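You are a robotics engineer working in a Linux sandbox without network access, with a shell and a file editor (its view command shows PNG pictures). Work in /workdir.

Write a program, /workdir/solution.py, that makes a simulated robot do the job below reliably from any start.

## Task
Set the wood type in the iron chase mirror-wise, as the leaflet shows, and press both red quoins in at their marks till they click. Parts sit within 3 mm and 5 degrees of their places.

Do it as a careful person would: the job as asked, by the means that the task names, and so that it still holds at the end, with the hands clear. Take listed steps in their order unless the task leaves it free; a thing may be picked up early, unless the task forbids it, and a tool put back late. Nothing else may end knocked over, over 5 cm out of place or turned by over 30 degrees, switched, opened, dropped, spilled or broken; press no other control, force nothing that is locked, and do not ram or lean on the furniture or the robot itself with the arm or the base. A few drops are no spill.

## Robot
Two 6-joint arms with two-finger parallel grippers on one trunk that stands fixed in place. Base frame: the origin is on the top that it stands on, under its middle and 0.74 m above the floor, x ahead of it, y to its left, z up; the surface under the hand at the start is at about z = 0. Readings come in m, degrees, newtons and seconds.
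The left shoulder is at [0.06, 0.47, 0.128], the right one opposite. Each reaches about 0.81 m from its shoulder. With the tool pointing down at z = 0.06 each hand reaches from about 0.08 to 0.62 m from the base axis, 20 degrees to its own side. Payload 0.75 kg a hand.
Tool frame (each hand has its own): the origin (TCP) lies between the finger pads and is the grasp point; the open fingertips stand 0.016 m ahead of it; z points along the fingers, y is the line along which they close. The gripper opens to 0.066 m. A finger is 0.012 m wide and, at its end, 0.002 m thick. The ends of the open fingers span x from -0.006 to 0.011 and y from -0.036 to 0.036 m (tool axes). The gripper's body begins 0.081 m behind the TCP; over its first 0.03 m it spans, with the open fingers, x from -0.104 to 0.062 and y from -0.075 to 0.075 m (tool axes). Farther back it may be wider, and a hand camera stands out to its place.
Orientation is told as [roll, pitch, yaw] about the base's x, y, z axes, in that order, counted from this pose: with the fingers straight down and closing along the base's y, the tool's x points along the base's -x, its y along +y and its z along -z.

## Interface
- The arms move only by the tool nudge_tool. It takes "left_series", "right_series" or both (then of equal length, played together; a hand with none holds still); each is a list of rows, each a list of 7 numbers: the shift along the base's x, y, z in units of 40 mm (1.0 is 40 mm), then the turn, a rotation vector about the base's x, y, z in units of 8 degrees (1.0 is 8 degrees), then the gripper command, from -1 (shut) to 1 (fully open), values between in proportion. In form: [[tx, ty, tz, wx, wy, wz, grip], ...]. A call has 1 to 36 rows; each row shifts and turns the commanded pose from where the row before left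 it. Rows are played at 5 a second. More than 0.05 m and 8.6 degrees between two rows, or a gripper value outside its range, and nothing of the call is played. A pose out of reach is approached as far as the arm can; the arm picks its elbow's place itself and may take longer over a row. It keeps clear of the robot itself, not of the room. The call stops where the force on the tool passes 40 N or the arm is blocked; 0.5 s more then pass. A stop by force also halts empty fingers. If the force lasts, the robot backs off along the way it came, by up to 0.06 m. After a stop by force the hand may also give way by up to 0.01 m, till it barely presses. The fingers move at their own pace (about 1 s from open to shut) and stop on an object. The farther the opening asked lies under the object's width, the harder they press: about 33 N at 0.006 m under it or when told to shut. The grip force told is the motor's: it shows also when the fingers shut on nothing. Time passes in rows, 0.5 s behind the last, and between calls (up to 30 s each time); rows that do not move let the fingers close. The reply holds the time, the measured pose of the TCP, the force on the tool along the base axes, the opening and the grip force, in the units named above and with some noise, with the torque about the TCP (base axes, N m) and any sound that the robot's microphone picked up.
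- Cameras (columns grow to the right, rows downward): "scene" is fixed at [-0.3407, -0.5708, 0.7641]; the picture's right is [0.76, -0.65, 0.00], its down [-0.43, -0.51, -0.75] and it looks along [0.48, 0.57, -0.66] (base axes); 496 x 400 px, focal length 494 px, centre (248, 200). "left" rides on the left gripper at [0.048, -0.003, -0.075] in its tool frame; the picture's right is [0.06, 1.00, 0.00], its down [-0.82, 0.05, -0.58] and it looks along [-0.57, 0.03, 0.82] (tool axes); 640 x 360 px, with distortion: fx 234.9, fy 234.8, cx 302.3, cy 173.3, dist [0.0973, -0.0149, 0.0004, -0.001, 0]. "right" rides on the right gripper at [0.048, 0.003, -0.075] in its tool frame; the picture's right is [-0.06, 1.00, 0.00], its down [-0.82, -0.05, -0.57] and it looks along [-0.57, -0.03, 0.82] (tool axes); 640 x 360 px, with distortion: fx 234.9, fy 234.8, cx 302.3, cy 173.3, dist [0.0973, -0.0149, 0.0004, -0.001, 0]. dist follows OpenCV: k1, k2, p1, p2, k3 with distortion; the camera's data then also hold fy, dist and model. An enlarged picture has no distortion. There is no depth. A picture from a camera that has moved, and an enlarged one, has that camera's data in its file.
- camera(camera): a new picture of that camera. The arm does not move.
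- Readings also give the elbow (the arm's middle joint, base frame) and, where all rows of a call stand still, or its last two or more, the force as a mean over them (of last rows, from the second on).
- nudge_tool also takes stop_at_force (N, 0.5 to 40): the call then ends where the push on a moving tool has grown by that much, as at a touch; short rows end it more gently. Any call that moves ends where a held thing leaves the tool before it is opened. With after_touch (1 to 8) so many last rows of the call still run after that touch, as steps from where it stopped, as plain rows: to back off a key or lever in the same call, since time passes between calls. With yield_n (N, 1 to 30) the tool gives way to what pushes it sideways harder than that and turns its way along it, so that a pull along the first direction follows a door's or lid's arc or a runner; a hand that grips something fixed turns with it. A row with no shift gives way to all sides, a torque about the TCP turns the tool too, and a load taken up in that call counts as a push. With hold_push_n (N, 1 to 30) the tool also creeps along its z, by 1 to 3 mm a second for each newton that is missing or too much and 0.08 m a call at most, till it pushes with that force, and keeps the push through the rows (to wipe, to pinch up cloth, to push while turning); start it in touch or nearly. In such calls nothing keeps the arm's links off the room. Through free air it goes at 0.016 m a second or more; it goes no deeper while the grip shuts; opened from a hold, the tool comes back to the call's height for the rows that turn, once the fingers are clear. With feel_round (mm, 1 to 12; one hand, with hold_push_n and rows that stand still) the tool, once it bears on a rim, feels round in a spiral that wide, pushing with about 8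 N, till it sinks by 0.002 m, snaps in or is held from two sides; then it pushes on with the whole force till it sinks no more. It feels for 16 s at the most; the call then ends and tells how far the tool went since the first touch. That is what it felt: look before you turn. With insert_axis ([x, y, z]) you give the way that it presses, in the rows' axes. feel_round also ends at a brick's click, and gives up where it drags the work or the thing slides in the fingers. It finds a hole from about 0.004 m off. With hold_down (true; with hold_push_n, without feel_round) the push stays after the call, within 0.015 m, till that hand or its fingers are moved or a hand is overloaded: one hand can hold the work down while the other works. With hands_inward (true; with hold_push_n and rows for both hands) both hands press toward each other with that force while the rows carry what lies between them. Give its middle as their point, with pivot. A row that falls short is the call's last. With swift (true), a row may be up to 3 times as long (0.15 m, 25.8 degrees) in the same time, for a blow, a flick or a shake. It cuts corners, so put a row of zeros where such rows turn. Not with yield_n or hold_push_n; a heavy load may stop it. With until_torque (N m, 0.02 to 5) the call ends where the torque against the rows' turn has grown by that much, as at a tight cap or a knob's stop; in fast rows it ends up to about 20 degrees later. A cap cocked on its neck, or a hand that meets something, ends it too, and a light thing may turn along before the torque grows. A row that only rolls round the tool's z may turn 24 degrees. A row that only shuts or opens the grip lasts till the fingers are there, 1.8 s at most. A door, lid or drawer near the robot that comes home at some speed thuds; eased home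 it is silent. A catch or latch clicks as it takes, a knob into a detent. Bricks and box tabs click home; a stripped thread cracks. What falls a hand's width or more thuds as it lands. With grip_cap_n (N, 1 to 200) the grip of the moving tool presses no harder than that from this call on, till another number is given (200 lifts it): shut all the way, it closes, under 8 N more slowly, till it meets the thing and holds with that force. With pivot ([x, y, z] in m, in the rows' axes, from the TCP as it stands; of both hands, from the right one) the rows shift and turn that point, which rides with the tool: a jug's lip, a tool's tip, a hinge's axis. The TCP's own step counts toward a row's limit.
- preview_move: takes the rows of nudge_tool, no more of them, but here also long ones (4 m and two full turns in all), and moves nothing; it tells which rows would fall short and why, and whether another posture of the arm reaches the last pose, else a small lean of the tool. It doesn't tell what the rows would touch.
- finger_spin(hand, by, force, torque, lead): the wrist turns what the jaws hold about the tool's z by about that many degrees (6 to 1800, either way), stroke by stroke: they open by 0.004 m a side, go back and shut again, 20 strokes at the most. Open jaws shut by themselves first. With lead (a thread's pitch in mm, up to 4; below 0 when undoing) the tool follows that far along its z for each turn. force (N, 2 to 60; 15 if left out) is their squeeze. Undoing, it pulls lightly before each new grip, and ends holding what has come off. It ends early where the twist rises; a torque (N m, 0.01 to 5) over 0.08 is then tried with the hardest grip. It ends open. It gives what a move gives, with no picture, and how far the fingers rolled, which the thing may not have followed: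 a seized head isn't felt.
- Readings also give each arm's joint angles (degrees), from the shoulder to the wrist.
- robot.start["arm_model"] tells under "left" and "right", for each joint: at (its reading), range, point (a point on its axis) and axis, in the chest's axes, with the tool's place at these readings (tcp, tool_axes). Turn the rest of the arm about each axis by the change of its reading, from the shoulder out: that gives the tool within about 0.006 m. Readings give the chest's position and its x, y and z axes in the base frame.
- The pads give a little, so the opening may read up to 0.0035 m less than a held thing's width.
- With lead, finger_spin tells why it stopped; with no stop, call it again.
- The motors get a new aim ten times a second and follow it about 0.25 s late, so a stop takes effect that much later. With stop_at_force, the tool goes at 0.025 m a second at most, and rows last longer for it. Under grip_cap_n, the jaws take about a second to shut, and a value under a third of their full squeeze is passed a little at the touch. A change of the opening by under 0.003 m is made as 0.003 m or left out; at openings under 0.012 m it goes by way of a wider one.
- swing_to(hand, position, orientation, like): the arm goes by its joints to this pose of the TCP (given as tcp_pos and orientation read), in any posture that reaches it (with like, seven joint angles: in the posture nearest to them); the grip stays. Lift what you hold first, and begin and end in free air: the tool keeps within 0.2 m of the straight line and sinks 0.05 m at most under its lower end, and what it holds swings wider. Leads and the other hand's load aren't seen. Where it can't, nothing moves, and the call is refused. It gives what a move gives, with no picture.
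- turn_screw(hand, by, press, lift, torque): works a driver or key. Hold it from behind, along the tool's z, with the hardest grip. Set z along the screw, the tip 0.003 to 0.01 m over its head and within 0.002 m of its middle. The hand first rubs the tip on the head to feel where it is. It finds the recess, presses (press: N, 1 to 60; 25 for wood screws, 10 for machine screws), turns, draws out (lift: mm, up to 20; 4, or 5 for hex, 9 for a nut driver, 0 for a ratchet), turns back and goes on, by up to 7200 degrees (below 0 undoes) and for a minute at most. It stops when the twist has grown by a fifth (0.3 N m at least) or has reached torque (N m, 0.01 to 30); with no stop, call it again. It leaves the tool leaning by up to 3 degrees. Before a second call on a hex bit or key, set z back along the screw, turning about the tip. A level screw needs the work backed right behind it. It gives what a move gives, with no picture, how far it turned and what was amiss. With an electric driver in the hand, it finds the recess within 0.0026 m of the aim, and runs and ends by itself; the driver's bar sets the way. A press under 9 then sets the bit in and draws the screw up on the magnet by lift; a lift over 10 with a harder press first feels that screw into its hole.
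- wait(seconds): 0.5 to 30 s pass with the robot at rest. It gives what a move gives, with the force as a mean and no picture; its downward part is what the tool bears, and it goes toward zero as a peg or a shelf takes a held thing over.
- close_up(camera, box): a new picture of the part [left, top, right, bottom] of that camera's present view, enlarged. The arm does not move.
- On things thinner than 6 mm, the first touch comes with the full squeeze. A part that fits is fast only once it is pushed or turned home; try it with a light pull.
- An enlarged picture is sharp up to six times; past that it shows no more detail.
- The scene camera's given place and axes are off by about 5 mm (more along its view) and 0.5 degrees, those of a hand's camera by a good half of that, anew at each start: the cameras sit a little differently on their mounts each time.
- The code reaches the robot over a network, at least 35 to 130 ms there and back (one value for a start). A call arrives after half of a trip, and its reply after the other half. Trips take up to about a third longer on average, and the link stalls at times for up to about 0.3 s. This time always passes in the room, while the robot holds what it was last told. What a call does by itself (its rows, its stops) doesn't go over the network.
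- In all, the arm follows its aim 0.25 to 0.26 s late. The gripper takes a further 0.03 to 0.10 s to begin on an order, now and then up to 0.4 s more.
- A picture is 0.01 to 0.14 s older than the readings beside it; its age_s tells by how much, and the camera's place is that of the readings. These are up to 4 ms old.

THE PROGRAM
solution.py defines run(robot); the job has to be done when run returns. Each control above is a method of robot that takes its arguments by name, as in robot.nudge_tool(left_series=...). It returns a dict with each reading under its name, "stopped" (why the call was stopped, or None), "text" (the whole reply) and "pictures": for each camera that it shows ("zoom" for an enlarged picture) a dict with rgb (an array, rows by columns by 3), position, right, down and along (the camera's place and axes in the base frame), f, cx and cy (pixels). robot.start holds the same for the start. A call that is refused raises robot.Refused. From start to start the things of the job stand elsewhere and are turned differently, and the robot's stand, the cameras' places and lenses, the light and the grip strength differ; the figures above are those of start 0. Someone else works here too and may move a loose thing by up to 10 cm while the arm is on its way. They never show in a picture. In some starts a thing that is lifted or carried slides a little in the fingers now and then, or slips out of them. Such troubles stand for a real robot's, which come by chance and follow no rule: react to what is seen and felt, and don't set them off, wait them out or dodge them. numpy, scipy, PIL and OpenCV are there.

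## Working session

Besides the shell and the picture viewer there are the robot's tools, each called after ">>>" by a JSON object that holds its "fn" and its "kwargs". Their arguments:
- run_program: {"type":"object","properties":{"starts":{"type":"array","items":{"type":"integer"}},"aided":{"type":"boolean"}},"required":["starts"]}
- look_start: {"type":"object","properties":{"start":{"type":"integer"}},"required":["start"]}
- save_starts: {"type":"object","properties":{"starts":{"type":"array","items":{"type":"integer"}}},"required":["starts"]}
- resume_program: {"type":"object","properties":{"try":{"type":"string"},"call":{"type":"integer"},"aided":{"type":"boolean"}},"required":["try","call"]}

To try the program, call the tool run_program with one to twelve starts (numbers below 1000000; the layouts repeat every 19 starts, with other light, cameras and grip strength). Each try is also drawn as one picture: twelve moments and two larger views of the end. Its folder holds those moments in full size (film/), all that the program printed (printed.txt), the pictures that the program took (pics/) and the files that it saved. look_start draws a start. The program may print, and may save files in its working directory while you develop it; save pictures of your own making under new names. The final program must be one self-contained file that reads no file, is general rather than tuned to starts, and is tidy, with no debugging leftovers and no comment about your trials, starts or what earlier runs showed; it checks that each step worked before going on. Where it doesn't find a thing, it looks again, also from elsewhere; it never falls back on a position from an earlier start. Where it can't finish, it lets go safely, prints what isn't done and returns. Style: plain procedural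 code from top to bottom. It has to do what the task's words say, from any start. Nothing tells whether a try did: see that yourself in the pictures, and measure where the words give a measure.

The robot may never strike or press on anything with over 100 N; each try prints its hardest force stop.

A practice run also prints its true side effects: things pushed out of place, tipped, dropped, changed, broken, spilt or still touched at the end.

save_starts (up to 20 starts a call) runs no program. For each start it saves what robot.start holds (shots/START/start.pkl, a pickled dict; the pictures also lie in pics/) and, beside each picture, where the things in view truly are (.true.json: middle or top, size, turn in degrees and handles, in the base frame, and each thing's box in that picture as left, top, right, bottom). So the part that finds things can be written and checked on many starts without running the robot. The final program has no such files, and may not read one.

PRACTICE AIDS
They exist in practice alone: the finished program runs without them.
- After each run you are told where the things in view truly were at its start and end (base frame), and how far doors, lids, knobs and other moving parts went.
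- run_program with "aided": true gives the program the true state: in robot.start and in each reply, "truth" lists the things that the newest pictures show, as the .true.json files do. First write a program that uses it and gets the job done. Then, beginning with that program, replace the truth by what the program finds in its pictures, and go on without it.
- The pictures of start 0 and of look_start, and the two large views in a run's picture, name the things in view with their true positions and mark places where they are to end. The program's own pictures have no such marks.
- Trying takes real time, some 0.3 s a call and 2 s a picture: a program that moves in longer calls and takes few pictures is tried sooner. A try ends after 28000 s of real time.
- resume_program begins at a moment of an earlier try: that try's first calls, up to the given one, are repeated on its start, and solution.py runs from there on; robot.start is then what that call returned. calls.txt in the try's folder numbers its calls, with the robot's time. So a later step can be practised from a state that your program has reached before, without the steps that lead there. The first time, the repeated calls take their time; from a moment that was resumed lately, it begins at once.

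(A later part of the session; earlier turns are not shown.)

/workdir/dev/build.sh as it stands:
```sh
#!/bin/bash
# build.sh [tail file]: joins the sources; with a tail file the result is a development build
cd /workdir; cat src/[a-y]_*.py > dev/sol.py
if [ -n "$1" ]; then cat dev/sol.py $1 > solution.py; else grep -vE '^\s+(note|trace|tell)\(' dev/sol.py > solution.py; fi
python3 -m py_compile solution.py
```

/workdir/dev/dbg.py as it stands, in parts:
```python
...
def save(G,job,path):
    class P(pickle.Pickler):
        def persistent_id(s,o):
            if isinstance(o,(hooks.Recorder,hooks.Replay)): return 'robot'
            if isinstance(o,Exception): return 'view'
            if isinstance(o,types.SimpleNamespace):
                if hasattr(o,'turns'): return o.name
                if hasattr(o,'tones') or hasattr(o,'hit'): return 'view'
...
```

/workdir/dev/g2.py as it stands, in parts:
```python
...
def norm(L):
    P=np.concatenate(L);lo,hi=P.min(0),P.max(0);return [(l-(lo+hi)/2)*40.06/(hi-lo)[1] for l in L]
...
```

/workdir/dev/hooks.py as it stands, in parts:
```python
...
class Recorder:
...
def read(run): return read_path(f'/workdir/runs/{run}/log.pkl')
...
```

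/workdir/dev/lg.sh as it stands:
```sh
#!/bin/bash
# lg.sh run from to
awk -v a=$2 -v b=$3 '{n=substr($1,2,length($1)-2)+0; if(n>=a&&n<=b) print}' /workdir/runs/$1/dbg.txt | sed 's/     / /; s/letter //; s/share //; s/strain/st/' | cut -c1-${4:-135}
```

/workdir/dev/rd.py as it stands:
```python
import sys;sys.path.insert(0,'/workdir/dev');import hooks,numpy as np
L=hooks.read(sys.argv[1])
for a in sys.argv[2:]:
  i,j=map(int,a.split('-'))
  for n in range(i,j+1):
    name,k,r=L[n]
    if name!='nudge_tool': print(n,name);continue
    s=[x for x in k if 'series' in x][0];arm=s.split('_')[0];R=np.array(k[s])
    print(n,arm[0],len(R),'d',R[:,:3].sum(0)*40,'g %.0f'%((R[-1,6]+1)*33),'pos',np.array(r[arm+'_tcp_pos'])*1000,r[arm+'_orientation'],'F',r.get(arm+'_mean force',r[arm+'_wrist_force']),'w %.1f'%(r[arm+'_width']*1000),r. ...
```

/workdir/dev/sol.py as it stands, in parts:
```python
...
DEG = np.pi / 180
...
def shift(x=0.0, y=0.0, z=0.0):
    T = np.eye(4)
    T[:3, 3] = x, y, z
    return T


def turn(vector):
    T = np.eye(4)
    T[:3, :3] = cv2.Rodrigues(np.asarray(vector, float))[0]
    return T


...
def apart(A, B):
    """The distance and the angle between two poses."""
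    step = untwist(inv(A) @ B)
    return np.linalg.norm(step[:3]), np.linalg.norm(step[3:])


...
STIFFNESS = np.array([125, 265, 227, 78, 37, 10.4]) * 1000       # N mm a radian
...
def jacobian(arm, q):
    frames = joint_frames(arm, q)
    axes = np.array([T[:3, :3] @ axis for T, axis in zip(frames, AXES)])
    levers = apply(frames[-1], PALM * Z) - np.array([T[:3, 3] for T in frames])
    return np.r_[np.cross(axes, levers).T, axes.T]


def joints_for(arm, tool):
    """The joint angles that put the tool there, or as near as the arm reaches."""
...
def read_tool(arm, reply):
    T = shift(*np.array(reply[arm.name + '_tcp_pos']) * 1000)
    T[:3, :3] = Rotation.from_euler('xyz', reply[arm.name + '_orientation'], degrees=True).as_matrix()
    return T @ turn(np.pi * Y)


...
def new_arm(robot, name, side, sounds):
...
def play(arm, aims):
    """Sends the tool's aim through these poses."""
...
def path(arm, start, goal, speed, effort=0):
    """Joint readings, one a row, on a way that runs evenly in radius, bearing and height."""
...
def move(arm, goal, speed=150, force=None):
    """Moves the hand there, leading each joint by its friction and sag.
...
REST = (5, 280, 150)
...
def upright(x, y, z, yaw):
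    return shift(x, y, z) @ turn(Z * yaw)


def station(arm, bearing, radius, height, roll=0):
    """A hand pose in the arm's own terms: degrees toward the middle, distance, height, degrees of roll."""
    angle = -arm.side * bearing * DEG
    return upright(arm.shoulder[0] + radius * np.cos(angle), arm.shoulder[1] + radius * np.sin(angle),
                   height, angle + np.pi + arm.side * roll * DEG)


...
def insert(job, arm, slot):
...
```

>>> {"fn": "run_program", "kwargs": {"starts": [0,1,3,4,5,6,7,8]}}

```text
start 0: the program ran to its end; ended at 1244 s after 679 calls; force stops 0; side effects: none; picture: runs/021_start0/film.png
truly, at the start (base frame, m): letter p block middle [0.109, -0.023, 0.012], turned 157.0 degrees; letter o block middle [0.318, 0.181, 0.012], turned 28.0 degrees; letter t block middle [0.366, -0.162, 0.012], turned 69.0 degrees; letter s block middle [0.446, 0.377, 0.012], turned -167.0 degrees; wide spacer middle [0.424, 0.047, 0.008], turned -162.0 degrees; ampersand block middle [0.289, -0.214, 0.012], turned 163.0 degrees; thin reglet middle [0.266, 0.317, 0.008], turned 141.0 degrees; letter p block middle [0.014, 0.31, 0.012], turned 65.0 degrees; letter r block middle [0.504, -0.312, 0.012], turned 177.0 degrees; letter i block middle [0.159, 0.295, 0.012], turned -111.0 degrees; letter n block middle [0.158, -0.152, 0.012], turned -13.0 degrees; letter t block middle [0.097, 0.174, 0.012], turned 144.0 degrees; letter s block middle [0.326, -0.283, 0.012], turned 133.0 degrees; narrow spacer middle [0.147, 0.074, 0.008], turned 179.0 degrees; thick reglet middle [0.056, -0.241, 0.008], turned -98.0 degrees; wedge quoin middle [0.386, 0.152, 0.008], turned -175.0 degrees
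truly, at the end (base frame, m): letter p block middle [0.325, -0.072, 0.024], turned -90.0 degrees; letter o block middle [0.325, -0.042, 0.024], turned 90.0 degrees; letter t block middle [0.325, -0.014, 0.024], turned -90.0 degrees; letter s block middle [0.274, 0.057, 0.024], turned -90.0 degrees; wide spacer middle [0.325, 0.037, 0.02], turned -90.0 degrees; ampersand block middle [0.325, 0.068, 0.024], turned -90.0 degrees; thin reglet middle [0.3, 0.0, 0.02], turned 90.0 degrees; letter p block middle [0.274, -0.072, 0.024], turned -90.0 degrees; letter r block middle [0.274, -0.043, 0.024], turned -90.0 degrees; letter i block middle [0.274, -0.022, 0.024], turned 90.0 degrees; letter n block middle [0.274, 0.002, 0.024], turned -90.0 degrees; letter t block middle [0.274, 0.031, 0.024], turned -90.0 degrees; letter s block middle [0.325, 0.011, 0.024], turned -90.0 degrees; narrow spacer middle [0.274, 0.078, 0.02], turned -90.0 degrees; thick reglet middle [0.247, 0.0, 0.02], turned -90.0 degrees; wedge quoin middle [0.232, 0.045, 0.023], turned 90.0 degrees
[679] The forme is set, and both quoins have clicked home.

start 1: the program ran to its end; ended at 685 s after 377 calls; force stops 0; side effects: none; picture: runs/021_start1/film.png
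truly, at the start (base frame, m): letter p block middle [0.139, -0.233, 0.012], turned -25.0 degrees; letter o block middle [0.191, 0.216, 0.012], turned 89.0 degrees; letter t block middle [0.452, -0.183, 0.012], turned 75.0 degrees; letter s block middle [0.035, 0.294, 0.012], turned -61.0 degrees; wide spacer middle [0.335, 0.281, 0.008], turned 119.0 degrees; ampersand block middle [0.174, -0.119, 0.012], turned 169.0 degrees; thin reglet middle [0.402, 0.249, 0.008], turned 90.0 degrees; letter p block middle [0.305, 0.2, 0.012], turned -90.0 degrees; letter r block middle [0.148, 0.0, 0.012], turned 123.0 degrees; letter i block middle [0.273, 0.293, 0.012], turned -33.0 degrees; letter n block middle [0.454, -0.032, 0.012], turned 158.0 degrees; letter t block middle [0.048, 0.107, 0.012], turned 30.0 degrees; narrow spacer middle [0.082, 0.216, 0.008], turned -137.0 degrees; thick reglet middle [0.416, -0.308, 0.008], turned 169.0 degrees; wedge quoin middle [0.43, 0.099, 0.008], turned -100.0 degrees; wedge quoin middle [0.448, -0.107, 0.008], turned 113.0 degrees
truly, at the end (base frame, m): letter p block middle [0.325, -0.072, 0.024], turned -90.0 degrees; letter o block middle [0.325, -0.042, 0.024], turned 90.0 degrees; letter t block middle [0.325, -0.014, 0.024], turned -90.0 degrees; letter s block middle [0.263, 0.057, 0.024], turned -90.0 degrees; wide spacer middle [0.325, 0.037, 0.02], turned 90.0 degrees; ampersand block middle [0.325, 0.068, 0.024], turned -90.0 degrees; thin reglet middle [0.3, 0.0, 0.02], turned 90.0 degrees; letter p block middle [0.305, 0.2, 0.012], turned -90.0 degrees; letter r block middle [0.148, 0.0, 0.012], turned 123.0 degrees; letter i block middle [0.273, 0.293, 0.012], turned -33.0 degrees; letter n block middle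 [0.466, 0.027, 0.012], turned 164.0 degrees; letter t block middle [0.264, 0.031, 0.024], turned -90.0 degrees; letter s block middle [0.325, 0.011, 0.024], turned -90.0 degrees; narrow spacer middle [0.262, 0.078, 0.02], turned 90.0 degrees; thick reglet middle [0.416, -0.308, 0.008], turned 169.0 degrees; wedge quoin middle [0.43, 0.099, 0.008], turned -100.0 degrees
[377] Trouble: the letter N is not where it was
Traceback (most recent call last):
  File "/workdir/dev/dbg.py", line 71, in run
    else: run0(st.robot)
          ~~~~^^^^^^^^^^
  File "solution.py", line 1770, in run
    set_forme(job)
    ~~~~~~~~~^^^^^
  File "solution.py", line 1729, in set_forme
    if not next_step(job):
           ~~~~~~~~~^^^^^
  File "/workdir/dev/dbg.py", line 60, in next_step
    os.makedirs('jobs',exist_ok=True);save(G,job,'jobs/%04d.pkl'%st.robot.n)
                                      ~~~~^^^^^^^^^^^^^^^^^^^^^^^^^^^^^^^^^^
  File "/workdir/dev/dbg.py", line 11, in save
    with open(path,'wb') as f: P(f).dump((job,[(a.lens.focal,a.lens.centre,a.lens.dist) for a in job.arms]))
                               ~~~~~~~~~^^^^^^^^^^^^^^^^^^^^^^^^^^^^^^^^^^^^^^^^^^^^^^^^^^^^^^^^^^^^^^^^^^^^
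_pickle.PicklingError: Can't pickle <class '<run_path>.Trouble'>: import of module '<run_path>' failed

start 3: the program ran to its end; ended at 1331 s after 729 calls; force stops 0; side effects: none; picture: runs/021_start3/film.png
truly, at the start (base frame, m): letter p block middle [0.402, 0.0, 0.012], turned -166.0 degrees; letter o block middle [0.256, -0.187, 0.012], turned 82.0 degrees; letter t block middle [0.029, -0.251, 0.012], turned 1.0 degrees; letter s block middle [0.258, 0.451, 0.012], turned -44.0 degrees; wide spacer middle [0.34, 0.256, 0.008], turned 25.0 degrees; ampersand block middle [0.467, -0.056, 0.012], turned 140.0 degrees; thin reglet middle [0.169, 0.196, 0.008], turned -144.0 degrees; letter p block middle [0.043, 0.31, 0.012], turned -30.0 degrees; letter i block middle [0.132, -0.018, 0.012], turned 99.0 degrees; letter n block middle [0.046, -0.161, 0.012], turned -177.0 degrees; letter t block middle [0.345, 0.19, 0.012], turned 0.0 degrees; letter s block middle [0.299, -0.292, 0.012], turned 43.0 degrees; narrow spacer middle [0.397, 0.294, 0.008], turned -141.0 degrees; thick reglet middle [0.383, -0.261, 0.008], turned 84.0 degrees; wedge quoin middle [0.438, 0.173, 0.008], turned 149.0 degrees; wedge quoin middle [0.395, -0.132, 0.008], turned 105.0 degrees
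truly, at the end (base frame, m): letter p block middle [0.325, -0.072, 0.024], turned -90.0 degrees; letter o block middle [0.325, -0.042, 0.024], turned 90.0 degrees; letter t block middle [0.274, 0.031, 0.024], turned -90.0 degrees; letter s block middle [0.274, 0.057, 0.024], turned -90.0 degrees; wide spacer middle [0.325, 0.037, 0.02], turned -90.0 degrees; ampersand block middle [0.325, 0.068, 0.024], turned -90.0 degrees; thin reglet middle [0.3, 0.0, 0.02], turned 90.0 degrees; letter p block middle [0.274, -0.072, 0.024], turned -90.0 degrees; letter r block middle [0.274, -0.043, 0.024], turned -90.0 degrees; letter i block middle [0.274, -0.021, 0.024], turned 90.0 degrees; letter n block middle [0.274, 0.002, 0.024], turned -90.0 degrees; letter t block middle [0.325, -0.014, 0.024], turned -90.0 degrees; letter s block middle [0.325, 0.011, 0.024], turned -90.0 degrees; narrow spacer middle [0.274, 0.078, 0.02], turned 90.0 degrees; thick reglet middle [0.247, 0.0, 0.02], turned 90.0 degrees; wedge quoin middle [0.232, 0.045, 0.023], turned 90.0 degrees
[729] Not done: the thin reglet is not in its place. The last trouble: None.

start 4: the program ran to its end; ended at 302 s after 139 calls; force stops 0; side effects: none; picture: runs/021_start4/film.png
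truly, at the start (base frame, m): letter p block middle [0.118, -0.015, 0.012], turned -54.0 degrees; letter o block middle [0.428, 0.399, 0.012], turned 123.0 degrees; letter t block middle [0.465, -0.147, 0.012], turned 57.0 degrees; letter s block middle [0.065, 0.125, 0.012], turned 108.0 degrees; wide spacer middle [0.46, 0.136, 0.008], turned -43.0 degrees; ampersand block middle [0.238, -0.27, 0.012], turned -114.0 degrees; thin reglet middle [0.281, 0.341, 0.008], turned 180.0 degrees; letter p block middle [0.26, 0.246, 0.012], turned 31.0 degrees; letter r block middle [0.464, -0.282, 0.012], turned -45.0 degrees; letter i block middle [0.392, 0.229, 0.012], turned 163.0 degrees; letter n block middle [0.27, -0.183, 0.012], turned -63.0 degrees; letter t block middle [0.316, 0.392, 0.012], turned -26.0 degrees; letter s block middle [0.161, -0.091, 0.012], turned 13.0 degrees; narrow spacer middle [0.136, 0.08, 0.008], turned -140.0 degrees; thick reglet middle [0.36, -0.262, 0.008], turned -83.0 degrees; wedge quoin middle [0.411, 0.053, 0.008], turned -64.0 degrees
truly, at the end (base frame, m): letter p block middle [0.118, -0.015, 0.012], turned -54.0 degrees; letter o block middle [0.428, 0.399, 0.012], turned 123.0 degrees; letter t block middle [0.465, -0.147, 0.012], turned 57.0 degrees; letter s block middle [0.065, 0.125, 0.012], turned 108.0 degrees; wide spacer middle [0.473, 0.232, 0.008], turned -35.0 degrees; ampersand block middle [0.319, 0.068, 0.024], turned -90.0 degrees; thin reglet middle [0.281, 0.341, 0.008], turned 180.0 degrees; letter p block middle [0.26, 0.246, 0.012], turned 31.0 degrees; letter r block middle [0.464, -0.282, 0.012], turned -45.0 degrees; letter i block middle [0.392, 0.229, 0.012], turned 163.0 degrees; letter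 n block middle [0.27, -0.183, 0.012], turned -63.0 degrees; letter t block middle [0.316, 0.392, 0.012], turned -26.0 degrees; letter s block middle [0.161, -0.091, 0.012], turned 13.0 degrees; narrow spacer middle [0.136, 0.08, 0.008], turned -140.0 degrees; thick reglet middle [0.36, -0.262, 0.008], turned -83.0 degrees; wedge quoin middle [0.411, 0.053, 0.008], turned -64.0 degrees
[138] Trouble: the wide spacer is not where it was
Traceback (most recent call last):
  File "/workdir/dev/dbg.py", line 71, in run
    else: run0(st.robot)
          ~~~~^^^^^^^^^^
  File "solution.py", line 1770, in run
    set_forme(job)
    ~~~~~~~~~^^^^^
  File "solution.py", line 1729, in set_forme
    if not next_step(job):
           ~~~~~~~~~^^^^^
  File "/workdir/dev/dbg.py", line 60, in next_step
    os.makedirs('jobs',exist_ok=True);save(G,job,'jobs/%04d.pkl'%st.robot.n)
                                      ~~~~^^^^^^^^^^^^^^^^^^^^^^^^^^^^^^^^^^
  File "/workdir/dev/dbg.py", line 11, in save
    with open(path,'wb') as f: P(f).dump((job,[(a.lens.focal,a.lens.centre,a.lens.dist) for a in job.arms]))
                               ~~~~~~~~~^^^^^^^^^^^^^^^^^^^^^^^^^^^^^^^^^^^^^^^^^^^^^^^^^^^^^^^^^^^^^^^^^^^^
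_pickle.PicklingError: Can't pickle <class '<run_path>.Trouble'>: import of module '<run_path>' failed

start 5: the program ran to its end; ended at 1068 s after 571 calls; force stops 1, the hardest at 40 N; side effects: none; picture: runs/021_start5/film.png
truly, at the start (base frame, m): letter p block middle [0.223, -0.188, 0.012], turned 102.0 degrees; letter o block middle [0.253, 0.351, 0.012], turned 111.0 degrees; letter t block middle [0.369, -0.101, 0.012], turned -67.0 degrees; letter s block middle [0.061, 0.271, 0.012], turned 98.0 degrees; wide spacer middle [0.232, 0.272, 0.008], turned 72.0 degrees; ampersand block middle [0.418, 0.11, 0.012], turned -18.0 degrees; thin reglet middle [0.38, 0.316, 0.008], turned -93.0 degrees; letter p block middle [0.244, 0.536, 0.012], turned 77.0 degrees; letter r block middle [0.124, -0.024, 0.012], turned -13.0 degrees; letter i block middle [0.456, 0.244, 0.012], turned -125.0 degrees; letter n block middle [0.449, -0.059, 0.012], turned 56.0 degrees; letter t block middle [0.148, 0.115, 0.012], turned -70.0 degrees; letter s block middle [0.133, -0.175, 0.012], turned -33.0 degrees; narrow spacer middle [0.334, 0.381, 0.008], turned 20.0 degrees; thick reglet middle [0.458, -0.222, 0.008], turned 44.0 degrees; wedge quoin middle [0.455, 0.175, 0.008], turned -154.0 degrees
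truly, at the end (base frame, m): letter p block middle [0.325, -0.022, 0.024], turned -90.0 degrees; letter o block middle [0.325, 0.008, 0.024], turned 90.0 degrees; letter t block middle [0.325, 0.036, 0.024], turned -90.0 degrees; letter s block middle [0.274, 0.107, 0.024], turned -90.0 degrees; wide spacer middle [0.325, 0.087, 0.02], turned -90.0 degrees; ampersand block middle [0.325, 0.118, 0.024], turned -90.0 degrees; thin reglet middle [0.3, 0.05, 0.02], turned 90.0 degrees; letter p block middle [0.274, -0.022, 0.024], turned -90.0 degrees; letter r block middle [0.274, 0.007, 0.024], turned -90.0 degrees; letter i block middle [0.274, 0.029, 0.024], turned 90.0 degrees; letter n block middle [0.274, 0.052, 0.024], turned -90.0 degrees; letter t block middle [0.274, 0.081, 0.024], turned -90.0 degrees; letter s block middle [0.325, 0.061, 0.024], turned -90.0 degrees; narrow spacer middle [0.274, 0.128, 0.02], turned 90.0 degrees; thick reglet middle [0.084, -0.208, 0.008], turned 158.0 degrees; wedge quoin middle [0.455, 0.175, 0.008], turned -154.0 degrees
[562] Trouble: the right arm was stopped: stopped in row 5 (right hand): the force on the tool passed its limit at 40 N (the readings are from after the stop); the commanded pose is now the measured one
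Traceback (most recent call last):
  File "/workdir/dev/dbg.py", line 71, in run
    else: run0(st.robot)
          ~~~~^^^^^^^^^^
  File "solution.py", line 1770, in run
    set_forme(job)
    ~~~~~~~~~^^^^^
  File "solution.py", line 1729, in set_forme
    if not next_step(job):
           ~~~~~~~~~^^^^^
  File "/workdir/dev/dbg.py", line 60, in next_step
    os.makedirs('jobs',exist_ok=True);save(G,job,'jobs/%04d.pkl'%st.robot.n)
                                      ~~~~^^^^^^^^^^^^^^^^^^^^^^^^^^^^^^^^^^
  File "/workdir/dev/dbg.py", line 11, in save
    with open(path,'wb') as f: P(f).dump((job,[(a.lens.focal,a.lens.centre,a.lens.dist) for a in job.arms]))
                               ~~~~~~~~~^^^^^^^^^^^^^^^^^^^^^^^^^^^^^^^^^^^^^^^^^^^^^^^^^^^^^^^^^^^^^^^^^^^^
_pickle.PicklingError: Can't pickle <class '<run_path>.Trouble'>: import of module '<run_path>' failed

start 6: the program ran to its end; ended at 1238 s after 679 calls; force stops 0; side effects: none; picture: runs/021_start6/film.png
truly, at the start (base frame, m): letter p block middle [0.458, -0.266, 0.012], turned -179.0 degrees; letter o block middle [0.176, 0.303, 0.012], turned -3.0 degrees; letter t block middle [0.252, -0.237, 0.012], turned -179.0 degrees; letter s block middle [0.447, 0.303, 0.012], turned 95.0 degrees; wide spacer middle [0.413, 0.37, 0.008], turned -107.0 degrees; ampersand block middle [0.069, -0.199, 0.012], turned -66.0 degrees; thin reglet middle [0.428, 0.182, 0.008], turned 63.0 degrees; letter p block middle [0.109, -0.092, 0.012], turned 138.0 degrees; letter r block middle [0.451, -0.346, 0.012], turned -142.0 degrees; letter i block middle [0.365, 0.298, 0.012], turned 78.0 degrees; letter n block middle [0.165, -0.266, 0.012], turned 104.0 degrees; letter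 t block middle [0.096, 0.257, 0.012], turned 26.0 degrees; letter s block middle [0.163, -0.175, 0.012], turned 61.0 degrees; narrow spacer middle [0.319, 0.369, 0.008], turned -131.0 degrees; thick reglet middle [0.338, -0.294, 0.008], turned -76.0 degrees; wedge quoin middle [0.433, -0.048, 0.008], turned -132.0 degrees
truly, at the end (base frame, m): letter p block middle [0.325, -0.122, 0.024], turned -90.0 degrees; letter o block middle [0.325, -0.093, 0.024], turned 90.0 degrees; letter t block middle [0.325, -0.065, 0.024], turned -90.0 degrees; letter s block middle [0.274, 0.007, 0.024], turned -90.0 degrees; wide spacer middle [0.325, -0.013, 0.02], turned -90.0 degrees; ampersand block middle [0.325, 0.018, 0.024], turned -90.0 degrees; thin reglet middle [0.3, -0.05, 0.02], turned 90.0 degrees; letter p block middle [0.274, -0.122, 0.024], turned -90.0 degrees; letter r block middle [0.274, -0.094, 0.024], turned -90.0 degrees; letter i block middle [0.274, -0.072, 0.024], turned 90.0 degrees; letter n block middle [0.274, -0.048, 0.024], turned -90.0 degrees; letter t block middle [0.274, -0.019, 0.024], turned -90.0 degrees; letter s block middle [0.325, -0.039, 0.024], turned -90.0 degrees; narrow spacer middle [0.274, 0.028, 0.02], turned -90.0 degrees; thick reglet middle [0.247, -0.05, 0.02], turned 90.0 degrees; wedge quoin middle [0.232, -0.005, 0.023], turned -90.0 degrees
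[679] The forme is set, and both quoins have clicked home.

start 7: the program ran to its end; ended at 844 s after 500 calls; force stops 0; side effects: none; picture: runs/021_start7/film.png
truly, at the start (base frame, m): letter p block middle [0.06, -0.328, 0.012], turned -147.0 degrees; letter o block middle [0.33, 0.422, 0.012], turned 82.0 degrees; letter t block middle [0.085, -0.223, 0.012], turned 150.0 degrees; letter s block middle [0.336, 0.201, 0.012], turned -8.0 degrees; wide spacer middle [0.464, -0.028, 0.008], turned -72.0 degrees; ampersand block middle [0.122, -0.143, 0.012], turned 111.0 degrees; thin reglet middle [0.396, 0.339, 0.008], turned -92.0 degrees; letter p block middle [0.148, 0.372, 0.012], turned 16.0 degrees; letter r block middle [0.48, -0.199, 0.012], turned 143.0 degrees; letter i block middle [0.158, 0.014, 0.012], turned 3.0 degrees; letter n block middle [0.362, -0.237, 0.012], turned -4.0 degrees; letter t block middle [0.445, 0.237, 0.012], turned 148.0 degrees; letter s block middle [0.258, -0.256, 0.012], turned 171.0 degrees; narrow spacer middle [0.241, 0.247, 0.008], turned -70.0 degrees; thick reglet middle [0.36, -0.318, 0.008], turned -3.0 degrees; wedge quoin middle [0.494, 0.097, 0.008], turned 75.0 degrees
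truly, at the end (base frame, m): letter p block middle [0.325, -0.072, 0.024], turned -90.0 degrees; letter o block middle [0.325, -0.042, 0.024], turned -90.0 degrees; letter t block middle [0.268, 0.031, 0.024], turned -90.0 degrees; letter s block middle [0.325, 0.011, 0.024], turned -90.0 degrees; wide spacer middle [0.325, 0.037, 0.02], turned -90.0 degrees; ampersand block middle [0.325, 0.068, 0.024], turned -90.0 degrees; thin reglet middle [0.3, 0.001, 0.02], turned -90.0 degrees; letter p block middle [0.148, -0.073, 0.021], turned 3.0 degrees; letter r block middle [0.268, -0.043, 0.024], turned -90.0 degrees; letter i block middle [0.265, -0.021, 0.024], turned 90.0 degrees; letter n block middle [0.268, 0.002, 0.024], turned -90.0 degrees; letter t block middle [0.325, -0.014, 0.024], turned -90.0 degrees; thick reglet middle [0.36, -0.318, 0.008], turned -3.0 degrees; wedge quoin middle [0.494, 0.097, 0.008], turned 75.0 degrees; wedge quoin middle [0.401, -0.028, 0.008], turned -179.0 degrees; letter k block middle [0.308, -0.384, 0.012], turned -87.0 degrees
[492] Trouble: a place is out of the reach of the left arm
Traceback (most recent call last):
  File "/workdir/dev/dbg.py", line 71, in run
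    else: run0(st.robot)
          ~~~~^^^^^^^^^^
  File "solution.py", line 1770, in run
    set_forme(job)
    ~~~~~~~~~^^^^^
  File "solution.py", line 1729, in set_forme
    if not next_step(job):
           ~~~~~~~~~^^^^^
  File "/workdir/dev/dbg.py", line 60, in next_step
    os.makedirs('jobs',exist_ok=True);save(G,job,'jobs/%04d.pkl'%st.robot.n)
                                      ~~~~^^^^^^^^^^^^^^^^^^^^^^^^^^^^^^^^^^
  File "/workdir/dev/dbg.py", line 11, in save
    with open(path,'wb') as f: P(f).dump((job,[(a.lens.focal,a.lens.centre,a.lens.dist) for a in job.arms]))
                               ~~~~~~~~~^^^^^^^^^^^^^^^^^^^^^^^^^^^^^^^^^^^^^^^^^^^^^^^^^^^^^^^^^^^^^^^^^^^^
_pickle.PicklingError: Can't pickle <class '<run_path>.Trouble'>: import of module '<run_path>' failed

start 8: the program ran to its end; ended at 1318 s after 711 calls; force stops 0; side effects: none; picture: runs/021_start8/film.png
truly, at the start (base frame, m): letter p block middle [0.268, -0.215, 0.012], turned 152.0 degrees; letter o block middle [0.328, 0.3, 0.012], turned 130.0 degrees; letter t block middle [0.384, -0.184, 0.012], turned -60.0 degrees; letter s block middle [0.158, 0.315, 0.012], turned -119.0 degrees; wide spacer middle [0.032, 0.276, 0.008], turned -137.0 degrees; ampersand block middle [0.111, -0.129, 0.012], turned 51.0 degrees; thin reglet middle [0.185, 0.215, 0.008], turned -17.0 degrees; letter p block middle [0.458, 0.118, 0.012], turned -16.0 degrees; letter r block middle [0.107, -0.223, 0.012], turned -137.0 degrees; letter i block middle [0.317, 0.202, 0.012], turned -82.0 degrees; letter n block middle [0.461, -0.22, 0.012], turned -104.0 degrees; letter t block middle [0.22, 0.382, 0.012], turned -86.0 degrees; letter s block middle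 [0.388, -0.276, 0.012], turned 159.0 degrees; narrow spacer middle [0.392, 0.191, 0.008], turned -87.0 degrees; thick reglet middle [0.473, -0.013, 0.008], turned 95.0 degrees; wedge quoin middle [0.393, 0.116, 0.008], turned -86.0 degrees
truly, at the end (base frame, m): letter p block middle [0.325, -0.072, 0.024], turned -90.0 degrees; letter o block middle [0.325, -0.042, 0.024], turned -90.0 degrees; letter t block middle [0.325, -0.014, 0.024], turned -90.0 degrees; letter s block middle [0.274, 0.057, 0.024], turned -90.0 degrees; wide spacer middle [0.325, 0.037, 0.02], turned -90.0 degrees; ampersand block middle [0.325, 0.068, 0.024], turned -90.0 degrees; thin reglet middle [0.3, 0.0, 0.02], turned 90.0 degrees; letter p block middle [0.274, -0.072, 0.024], turned -90.0 degrees; letter r block middle [0.274, -0.043, 0.024], turned -90.0 degrees; letter i block middle [0.274, -0.021, 0.024], turned -90.0 degrees; letter n block middle [0.274, 0.002, 0.024], turned -90.0 degrees; letter t block middle [0.274, 0.031, 0.024], turned -90.0 degrees; letter s block middle [0.325, 0.011, 0.024], turned -90.0 degrees; narrow spacer middle [0.274, 0.078, 0.02], turned -90.0 degrees; thick reglet middle [0.247, 0.0, 0.02], turned -90.0 degrees; wedge quoin middle [0.232, 0.045, 0.023], turned 90.0 degrees
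[711] The forme is set, and both quoins have clicked home.
```

```bash
cd /workdir && python3 - <<'E'
f='dev/dbg.py';s=open(f).read()
s=s.replace("            if isinstance(o,types.SimpleNamespace):\n","            if isinstance(o,Exception): return 'view'\n            if isinstance(o,types.SimpleNamespace):\n");open(f,'w').write(s)
E
dev/lg.sh 021_start7 452 500 140; python3 dev/rd.py 021_start7 470-500
```

```text
[453] chase  0.71 n 307 st 0.6 | -0.8 0.3 -1.1 -0.1 -0.1 -0.2
[454] place I 0.87 n 198 st 4.8 | -21.3 -20.8 0.7 -0.4 -0.3 -89.9
[454] R 482.4 -199.9 0.4 -1.2 0.9 143.2 right cost 0.7 grip 0.0 0.0 11.4 0.0 10.0 0.0  t 1026
[458] identify R 0.79 n 406 st 4.3 | 481.0 -198.8 -2.8 0.5 0.1 143.9
[460] second R 0.87 n 382 st 0.6 | 481.1 -198.1 -2.6 0.6 0.1 143.9
[464] grip R 0.92 n 293 st 0.1 | moved 0.3 0.0 -0.1 0.0 -0.2 -0.0 | grip -1.0 -0.0 12.4 -0.0 10.4 0.0 w 41.2
[466] grip R 0.91 n 291 st 0.1 | moved 0.1 0.1 0.2 0.1 -0.1 -0.1 | grip -1.2 -0.1 12.2 -0.2 10.4 0.1 w 41.2
[467] chase  0.83 n 237 st 0.8 | -1.5 0.3 -0.8 0.3 -0.1 0.1
[471] low 3.8 -0.2 2.3 -0.1 -0.0 0.1
[472] left -2.2 1.6 4.2 0.4 0.3 0.2
[473] down -1.6 1.1 0.5 0.3 0.1 0.1
[478] chase  0.73 n 346 st 0.4 | -1.2 0.1 -0.9 0.0 -0.0 0.1
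[479] place R 0.79 n 406 st 2.5 | -17.4 -43.8 0.2 0.1 -0.2 -89.8
[481] P 146.7 373.5 0.2 -0.4 0.2 16.2 left cost 8.0 grip 0.0 0.0 11.5 21.4 -21.4 88.1 via 138.3 21.1 0.0 0.0 0.0 38.3 t 1076
[485] identify P 0.87 n 289 st 0.4 | 146.0 372.3 0.9 -0.1 0.1 16.1
[487] second P 0.88 n 289 st 0.3 | 146.0 372.3 0.3 -0.1 0.1 16.1
[492] grip P 0.88 n 242 st 9.2 | moved -4.0 -0.2 -1.1 -1.2 30.0 0.5 | grip -0.1 1.6 15.8 45.4 -43.4 81.7 w 27.0
[492] !! Trouble: a place is out of the reach of the left arm
[495] grip P 0.88 n 243 st 1.4 | moved -0.4 0.0 -1.3 0.4 0.1 -0.3 | grip -0.1 0.8 16.9 45.1 -43.8 81.7 w 26.7
[500] Traceback (most recent call last):
470 r 7 d [  0.62   0.61 -21.34] g 0 pos [265.5 -47.6  47.6] [3.4, -12.6, 87.4] F [-1.3, -2.2, -0.3] w 41.2  
471 r 5 d [ 0.31 -0.07 -0.29] g 0 pos [266.1 -46.6  46.8] [3.4, -12.6, 87.4] F [-1.2, -1.7, -3.3] w 41.2  
472 r 8 d [-0.53 10.84 -4.21] g 0 pos [267.7 -40.8  48.8] [2.9, -12.9, 87.6] F [-2.9, -12.44, 3.62] w 41.2  
473 r 8 d [ -3.35  -4.5  -10.52] g 0 pos [267.3 -41.3  45. ] [3.0, -12.7, 87.5] F [1.22, -3.28, 9.3] w 41.2  
474 r 3 d [ 4.56 -2.45 11.07] g 0 pos [267.4 -41.5  45. ] [3.0, -12.7, 87.4] F [1.64, 1.88, 2.37] w 41.2  
475 r 1 d [0. 0. 0.] g 46 pos [267.3 -41.6  45. ] [3.0, -12.7, 87.4] F [2.38, 3.59, 0.76] w 46.2  
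476 r 10 d [-1.38 -0.54 46.79] g 46 pos [266.1 -42.3  90.9] [3.1, -12.8, 87.8] F [-0.6, -0.7, -1.7] w 46.2  
477 r 1 d [0. 0. 0.] g 66 pos [266.1 -42.3  91. ] [3.1, -12.8, 87.8] F [-0.63, -0.93, -1.43] w 66.0  
478 camera
479 close_up
480 preview_move
481 preview_move
482 r 20 d [  73.26 -399.79   70.09] g 66 pos [ 340.8 -438.8  167.7] [4.3, -0.3, 3.5] F [2.4, 0.5, -0.4] w 66.0  
483 l 20 d [-197.07  -83.56 -102.77] g 66 pos [146.3 361.   66.9] [-0.9, 25.2, -73.0] F [-2.0, 2.7, -1.3] w 66.0  
484 camera
485 close_up
486 l 6 d [ -0.83  -1.51 -24.4 ] g 42 pos [145.9 359.4  41.5] [-0.5, 25.7, -72.7] F [-0.2, -2.0, 0.1] w 41.8  
487 close_up
488 l 7 d [ -0.01  -0.03 -20.15] g 42 pos [145.4 360.6  22.7] [-0.3, 25.5, -72.3] F [-1.6, 1.2, 0.5] w 41.8  
489 l 5 d [-0.38 -0.39 -0.25] g 42 pos [145.5 359.6  22.3] [-0.3, 25.3, -72.2] F [-2.0, 3.9, -1.5] w 41.8  
490 l 1 d [0. 0. 0.] g 0 pos [145.4 359.2  22.3] [-0.4, 25.3, -72.2] F [-1.66, 2.03, -0.46] w 26.7  
491 l 8 d [-0.25  0.5  45.07] g 0 pos [147.7 357.2  66.9] [-0.4, 24.8, -72.4] F [3.1, -2.2, -2.3] w 27.0  
492 close_up
493 l 23 d [  -2.12 -432.4    33.02] g 0 pos [144.6 -73.   84.4] [-2.0, -26.3, -85.4] F [-0.1, -0.6, -1.2] w 26.7  
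494 camera
495 close_up
496 l 8 d [  0.98   0.27 -37.63] g 0 pos [145.4 -71.1  48.4] [-1.6, -26.1, -85.1] F [-1.1, 6.3, -2.4] w 26.7  
497 l 6 d [  0.5    5.4  -24.59] g 0 pos [145.2 -71.4  42.3] [-1.7, -26.1, -85.1] F [-0.35, -0.18, 12.0] w 26.7  
498 l 3 d [-0.39 -3.68 15.41] g 0 pos [145.5 -70.6  42.6] [-1.8, -25.8, -85.2] F [-1.07, 4.16, -0.32] w 26.7  
499 l 1 d [0. 0. 0.] g 40 pos [145.7 -70.6  42.7] [-1.7, -25.8, -85.3] F [-0.43, 3.31, -0.94] w 40.9  
500 l 10 d [-0.1   0.66 47.97] g 40 pos [145.4 -70.3  87.5] [-1.8, -25.6, -85.5] F [-0.7, -1.8, -1.3] w 40.9  
```

```bash
cd /workdir && dev/lg.sh 021_start5 530 571 140; python3 dev/rd.py 021_start5 555-571; grep "thin reglet\|END" runs/021_start3/dbg.txt | cut -c1-200
```

```text
[534] push P -0.5 -0.0 -0.0 -0.0 0.1 -0.2
[535] back -4.9 -0.3 0.4 -0.1 -0.0 -0.1
[539] chase  0.93 n 215 st 0.1 | 0.5 0.6 0.1 -0.0 -0.1 0.1
[539] place narrow spacer 0.92 n 123 st 0.5 | -11.1 78.5 0.1 0.0 -0.0 -89.4
[539] place S 0.77 n 334 st 5.9 | -11.1 56.5 0.7 0.4 -0.1 -89.9
[539] place T 0.75 n 283 st 6.8 | -11.0 30.6 0.7 0.2 -0.5 -89.8
[539] place N 0.73 n 428 st 2.2 | -10.8 2.0 0.3 0.3 -0.4 -89.8
[539] place I 0.81 n 268 st 1.4 | -10.7 -21.3 0.4 0.2 -0.1 -89.9
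[539] place R 0.77 n 406 st 4.4 | -10.7 -43.4 0.7 0.2 -0.4 -89.8
[539] place P 0.83 n 315 st 5.8 | -10.7 -72.1 0.8 0.1 -0.5 -89.9
[539] thick reglet 463.7 -218.6 0.4 -2.6 -1.2 44.7 right cost 0.6 grip 0.0 0.0 11.4 0.0 10.0 0.0  t 1282
[543] identify thick reglet 0.91 n 415 st 0.5 | 464.9 -217.9 -0.7 0.3 -0.1 -135.5
[545] second thick reglet 0.92 n 276 st 0.3 | 464.7 -217.5 -0.8 0.4 -0.1 -135.5
[550] grip thick reglet 0.86 n 218 st 0.6 | moved 0.1 0.0 -0.1 -0.1 0.0 0.1 | grip -0.1 -0.0 11.3 0.1 9.9 -0.1 w 11.8
[552] grip thick reglet 0.86 n 224 st 1.3 | moved -1.5 0.1 0.0 -0.0 -0.7 0.0 | grip 1.4 -0.1 11.0 0.2 10.6 -0.1 w 11.8
[553] chase  0.82 n 148 st 0.4 | -0.2 -0.1 -0.6 0.0 -0.3 0.1
[558] near 6.5 0.5 5.0 0.1 0.1 -0.2
[559] low 5.8 0.9 0.5 0.1 0.2 -0.0
[560] left 0.0 0.3 5.0 0.0 -3.5 -0.2
[561] down -1.3 0.4 5.2 0.4 0.2 0.1
[562] !! Trouble: the right arm was stopped: stopped in row 5 (right hand): the force on the tool passed its limit at 40 N (the readings are
[566] grip thick reglet 0.85 n 210 st 6.3 | moved 6.6 -0.1 0.2 -0.1 -3.2 -0.1 | grip -5.1 -0.1 12.4 0.2 13.8 0.0 w 11.8
[571] Traceback (most recent call last):
555 r 5 d [-0.39 -0.76  0.34] g 0 pos [248.5  39.   61. ] [2.5, -5.9, 83.6] F [-0.5, 0.6, -2.4] w 11.8  
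556 r 5 d [-0.08 -0.03  0.06] g 0 pos [248.1  38.   61.7] [2.6, -5.8, 83.6] F [-2.4, -7.9, -4.4] w 11.8  
557 r 5 d [0.2  0.41 0.06] g 0 pos [248.8  40.7  63.6] [2.4, -6.5, 83.6] F [3.7, 9.3, 2.0] w 11.8  
558 r 8 d [ -1.02  -2.87 -27.56] g 0 pos [247.7  38.7  48.9] [2.5, -6.1, 83.5] F [1.55, 2.6, 3.89] w 11.8  
559 r 7 d [ 4.15 -2.24 -8.81] g 0 pos [248.2  39.1  44.4] [2.5, -6.2, 83.6] F [-4.86, -8.96, 7.07] w 11.5  
560 r 8 d [-2.18 16.24  7.16] g 0 pos [247.7  44.9  43.6] [2.5, -5.8, 83.5] F [-9.33, -29.82, 5.12] w 11.5  
561 r 8 d [ 1.84 -3.75 13.51] g 0 pos [247.7  44.4  43.5] [2.5, -9.5, 83.6] F [1.08, 1.51, 7.99] w 11.5  
562 r 7 d [ -2.39   6.92 -17.93] g 0 pos [247.8  44.4  43.5] [2.5, -9.4, 83.3] F [-0.3, 0.6, 0.2] w 11.8  stopped in row 5 (right hand): the force on the tool passed 
563 r 9 d [ 0.79  2.21 48.73] g 0 pos [250.6  48.8  87.3] [2.0, -11.0, 83.7] F [2.6, 5.3, 0.1] w 11.8  
564 r 17 d [-157.47 -262.7   -26.51] g 0 pos [  92.8 -215.7   74.8] [3.0, -12.0, 150.3] F [2.9, 4.9, 0.0] w 11.8  
565 camera
566 camera
567 r 8 d [ -5.     4.93 -38.34] g 0 pos [  86.4 -211.    37.8] [3.2, -15.3, 150.8] F [-0.8, -0.5, -0.1] w 11.8  
568 r 7 d [ -0.69  -4.86 -14.42] g 0 pos [  86.4 -213.7   28.2] [3.4, -15.2, 150.5] F [0.85, -0.88, 13.16] w 11.8  
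569 r 3 d [-0.48  1.11  5.04] g 0 pos [  86.3 -213.7   28.2] [3.4, -15.2, 150.5] F [1.0, -0.98, 1.6] w 11.8  
570 r 1 d [0. 0. 0.] g 25 pos [  86.1 -213.8   28.2] [3.5, -15.2, 150.3] F [0.37, -0.96, -0.41] w 24.8  
571 r 10 d [-1.24 -0.38 45.57] g 25 pos [  84.8 -213.3   72.1] [3.6, -15.3, 150.6] F [0.7, 3.2, -0.8] w 24.8  
[112] [('quoin', 384, -135), ('O', 258, -183), ('P', 44, 312), ('S', 257, 452), ('E', 232, -382), ('quoin', 433, 166), ('N', 46, -155), ('T', 348, 193), ('T', 30, -246), ('thick reglet', 383, -261), (
[275] thin reglet 169.0 198.1 0.4 -1.7 -0.3 35.7 left cost 0.0 grip 0.0 0.0 7.5 0.0 0.0 180.0  t 732
[279]     identify thin reglet share 0.88 n 376 strain 1.3 | 170.4 199.1 -1.4 0.3 0.1 -144.1
[281]     second thin reglet share 0.85 n 265 strain 0.9 | 170.4 199.9 -1.6 0.1 -0.4 36.0
[285]     grip thin reglet share 0.76 n 200 strain 1.1 | moved -0.9 0.1 0.1 -0.2 -0.7 0.1 | grip -1.1 0.1 7.5 -1.3 0.3 179.9 w 7.3
[287]     grip thin reglet share 0.88 n 191 strain 0.9 | moved 4.0 -0.1 0.1 -0.0 1.9 -0.0 | grip 2.9 -0.1 7.3 1.7 0.4 180.0 w 7.3
[299]     place thin reglet share 0.71 n 263 strain 2.7 | -5.6 0.8 0.5 0.0 -0.1 -91.5
[305]     push thin reglet 0.5 0.5 0.0 0.0 0.0 -0.3
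[311]     place thin reglet share 0.74 n 564 strain 7.3 | 14.7 -0.2 0.3 0.9 -0.6 -90.0
[720]     place thin reglet share 0.67 n 65 strain 0.3 | 6.0 0.6 0.0 0.0 0.0 -90.4
[729] !! Not done: the thin reglet is not in its place. The last trouble: None.
[729] END & -0.2 0.2 0.0 0.1 | wide spacer -0.3 0.2 0.0 -0.0 | S -0.1 0.3 0.0 0.0 | T 0.0 0.5 0.0 0.1 | O -0.1 -0.0 0.0 0.1 | P -0.0 -0.1 0.0 -0.3 | thin reglet -9.0 -0.0 0.0 -0.4
[729] END narrow spacer -0.5 -0.4 0.0 0.2 | S -0.3 0.1 0.0 0.1 | T -0.3 0.1 0.0 -0.3 | N -0.1 -0.2 0.0 0.1 | I -0.5 -0.0 0.0 0.0 | R -0.3 -0.0 0.0 0.3 | P -0.3 -0.0 0.0 0.0
[729] END thick reglet -1.1 -0.0 0.0 0.0
[729] END quoin -0.1 -1.9 0.0 -0.1 | quoin 0.1 -1.9 0.0 -0.1
```

```bash
cd /workdir && cat > dev/st3.py <<'E'
import sys;sys.path.insert(0,'/workdir/dev');import hooks,numpy as np,cv2,pickle
import sol as S
out=[]
for run in sys.argv[1:]:
  L=hooks.read(run);last={}
  for n,(name,k,r) in enumerate(L):
    if name!='nudge_tool': continue
    side=[x for x in k if 'series' in x][0].split('_')[0]
    arm=S.Record(name=side,shoulder=np.array([60,470*(1 if side=='left' else -1),128.]),offset=np.zeros(6))
    p=last.get(side);last[side]=r
    if p is None or r['stopped'] or p['stopped']: continue
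    T0=S.read_tool(arm,p);T1=S.read_tool(arm,r);q1=S.joints_for(arm,T1);q0=S.joints_for(arm,T0)
    A=T0.copy()
    for row in k[side+'_series']:
        A[:3,3]+=np.array(row[:3])*40;A[:3,:3]=S.turn(np.array(row[3:6])*8*S.DEG)[:3,:3]@A[:3,:3]
    if S.apart(T0,T1)[0]>10 or S.apart(T0,T1)[1]>.03: continue
    qa=S.joints_for(arm,A)
    def tau(r,q): return S.jacobian(arm,q).T@np.r_[r[side+'_wrist_force'],np.array(r[side+'_wrist_torque'])*1000]/1000
    out.append(np.r_[(qa-q1)/S.DEG,tau(p,q0)-tau(r,q1),len(k[side+'_series'])])
D=np.array(out);pickle.dump(D,open('/tmp/D.pkl','wb'))
im=np.full((800,1500,3),255,np.uint8)
for j in range(6):
    ox,oy=250+500*(j%3),200+400*(j//3);sx=230/np.percentile(abs(D[:,j]),99.5);sy=180/np.percentile(abs(D[:,6+j]),99.5)
    cv2.line(im,(ox-240,oy),(ox+240,oy),(200,200,200));cv2.line(im,(ox,oy-190),(ox,oy+190),(200,200,200))
    k=S.STIFFNESS[j]/1000*S.DEG;cv2.line(im,(ox-200,int(oy+200/sx*k*sy)),(ox+200,int(oy-200/sx*k*sy)),(0,200,0))
    cv2.putText(im,'j%d x %.1f deg y %.1f Nm'%(j,230/sx,180/sy),(ox-240,oy-180),0,.5,(0,0,0))
    for d in D: cv2.circle(im,(int(ox+d[j]*sx),int(oy-d[6+j]*sy)),1,(255,0,0) if d[12]>3 else (0,0,255) if d[12]==1 else (0,160,160),-1)
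cv2.imwrite('/workdir/view/a.png',im)
E
python3 dev/st3.py 021_start0 021_start3 021_start5 021_start6 021_start8
```

```text
(no output)
```

View /workdir/view/a.png

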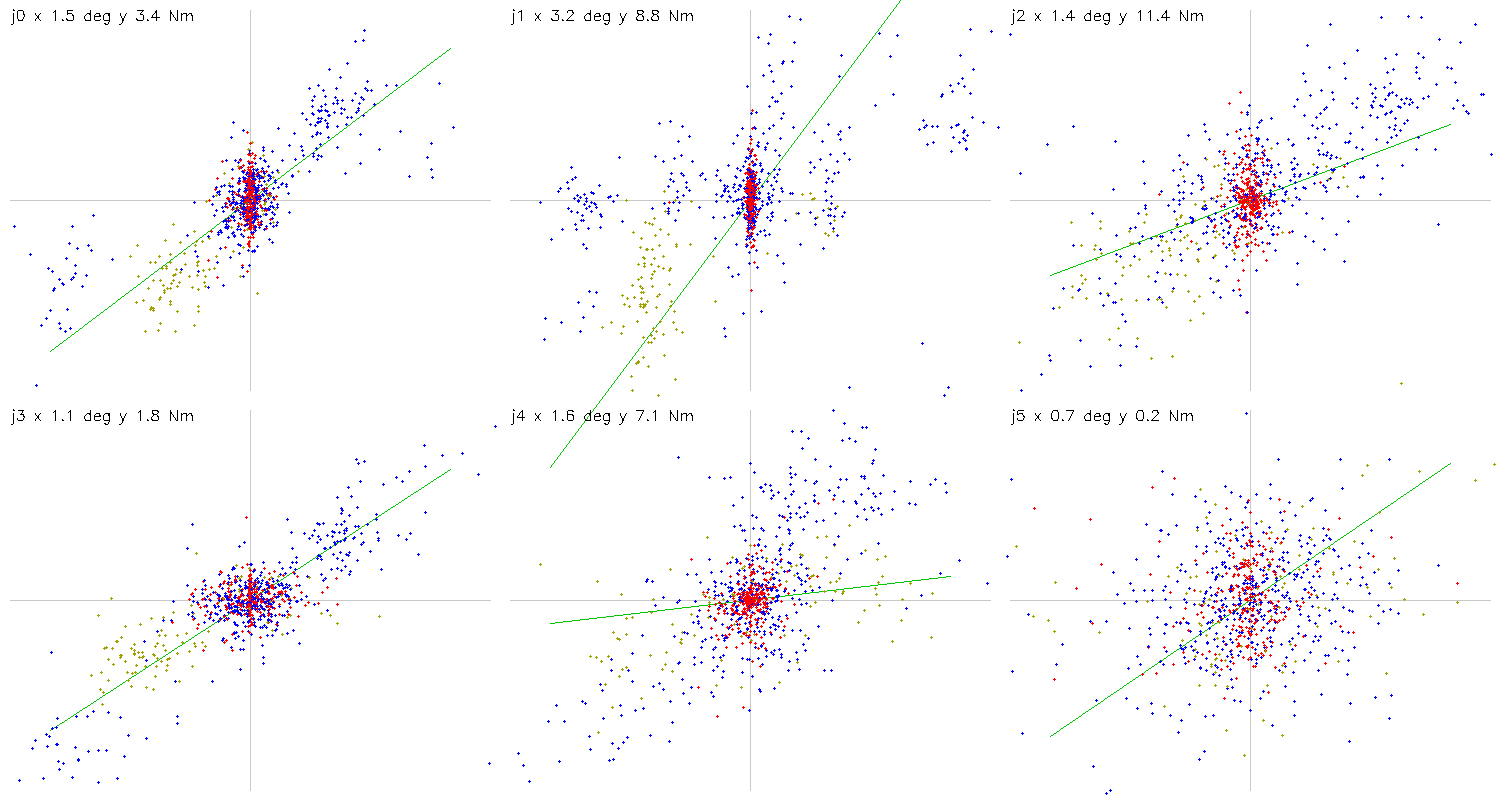

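```bash
cd /workdir && cat > dev/t6.py <<'E'


import sys; sys.path.insert(0,'/workdir/dev')
import hooks, pickle
def run(robot):
    robot=hooks.Recorder(robot);out=[]
    for name,side in (('left',1),('right',-1)):
        arm=new_arm(robot,name,side,[]);arm.opening=0
        for y in (40,-25):
            top=upright(285,y*side,90,0);top=upright(285,y*side,90,np.pi-side*64*DEG)
            move(arm,top);move(arm,shift(z=-45)@top,60)
            def step(tag,d):
                play(arm,[shift(*d)@arm.aim]+[shift(*d)@arm.aim]*3)
                r=robot.last;out.append((name,y,tag,joints_for(arm,arm.aim),arm.q.copy(),np.array(r[name+'_mean force']),np.array(r[name+'_wrist_torque'])))
                return out[-1][5]
            for k in range(40):
                if step('z',(0,0,-3))[2]>17: break
            line=(arm.hand[:3,3]-arm.shoulder)*(1,1,0);line/=np.linalg.norm(line)
            for tag,d in (('t',np.cross(Z,line)*2.5),('r',line*1.2)):
                for s in (1,1,1,1,-1,-1,-1,-1,-1,-1,-1,-1,1,1,1,1): step(tag,d*s)
            move(arm,top,60)
        move(arm,station(arm,*REST))
    pickle.dump(out,open('k.pkl','wb'))
E
dev/build.sh dev/t6.py
```

```text
(no output)
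```

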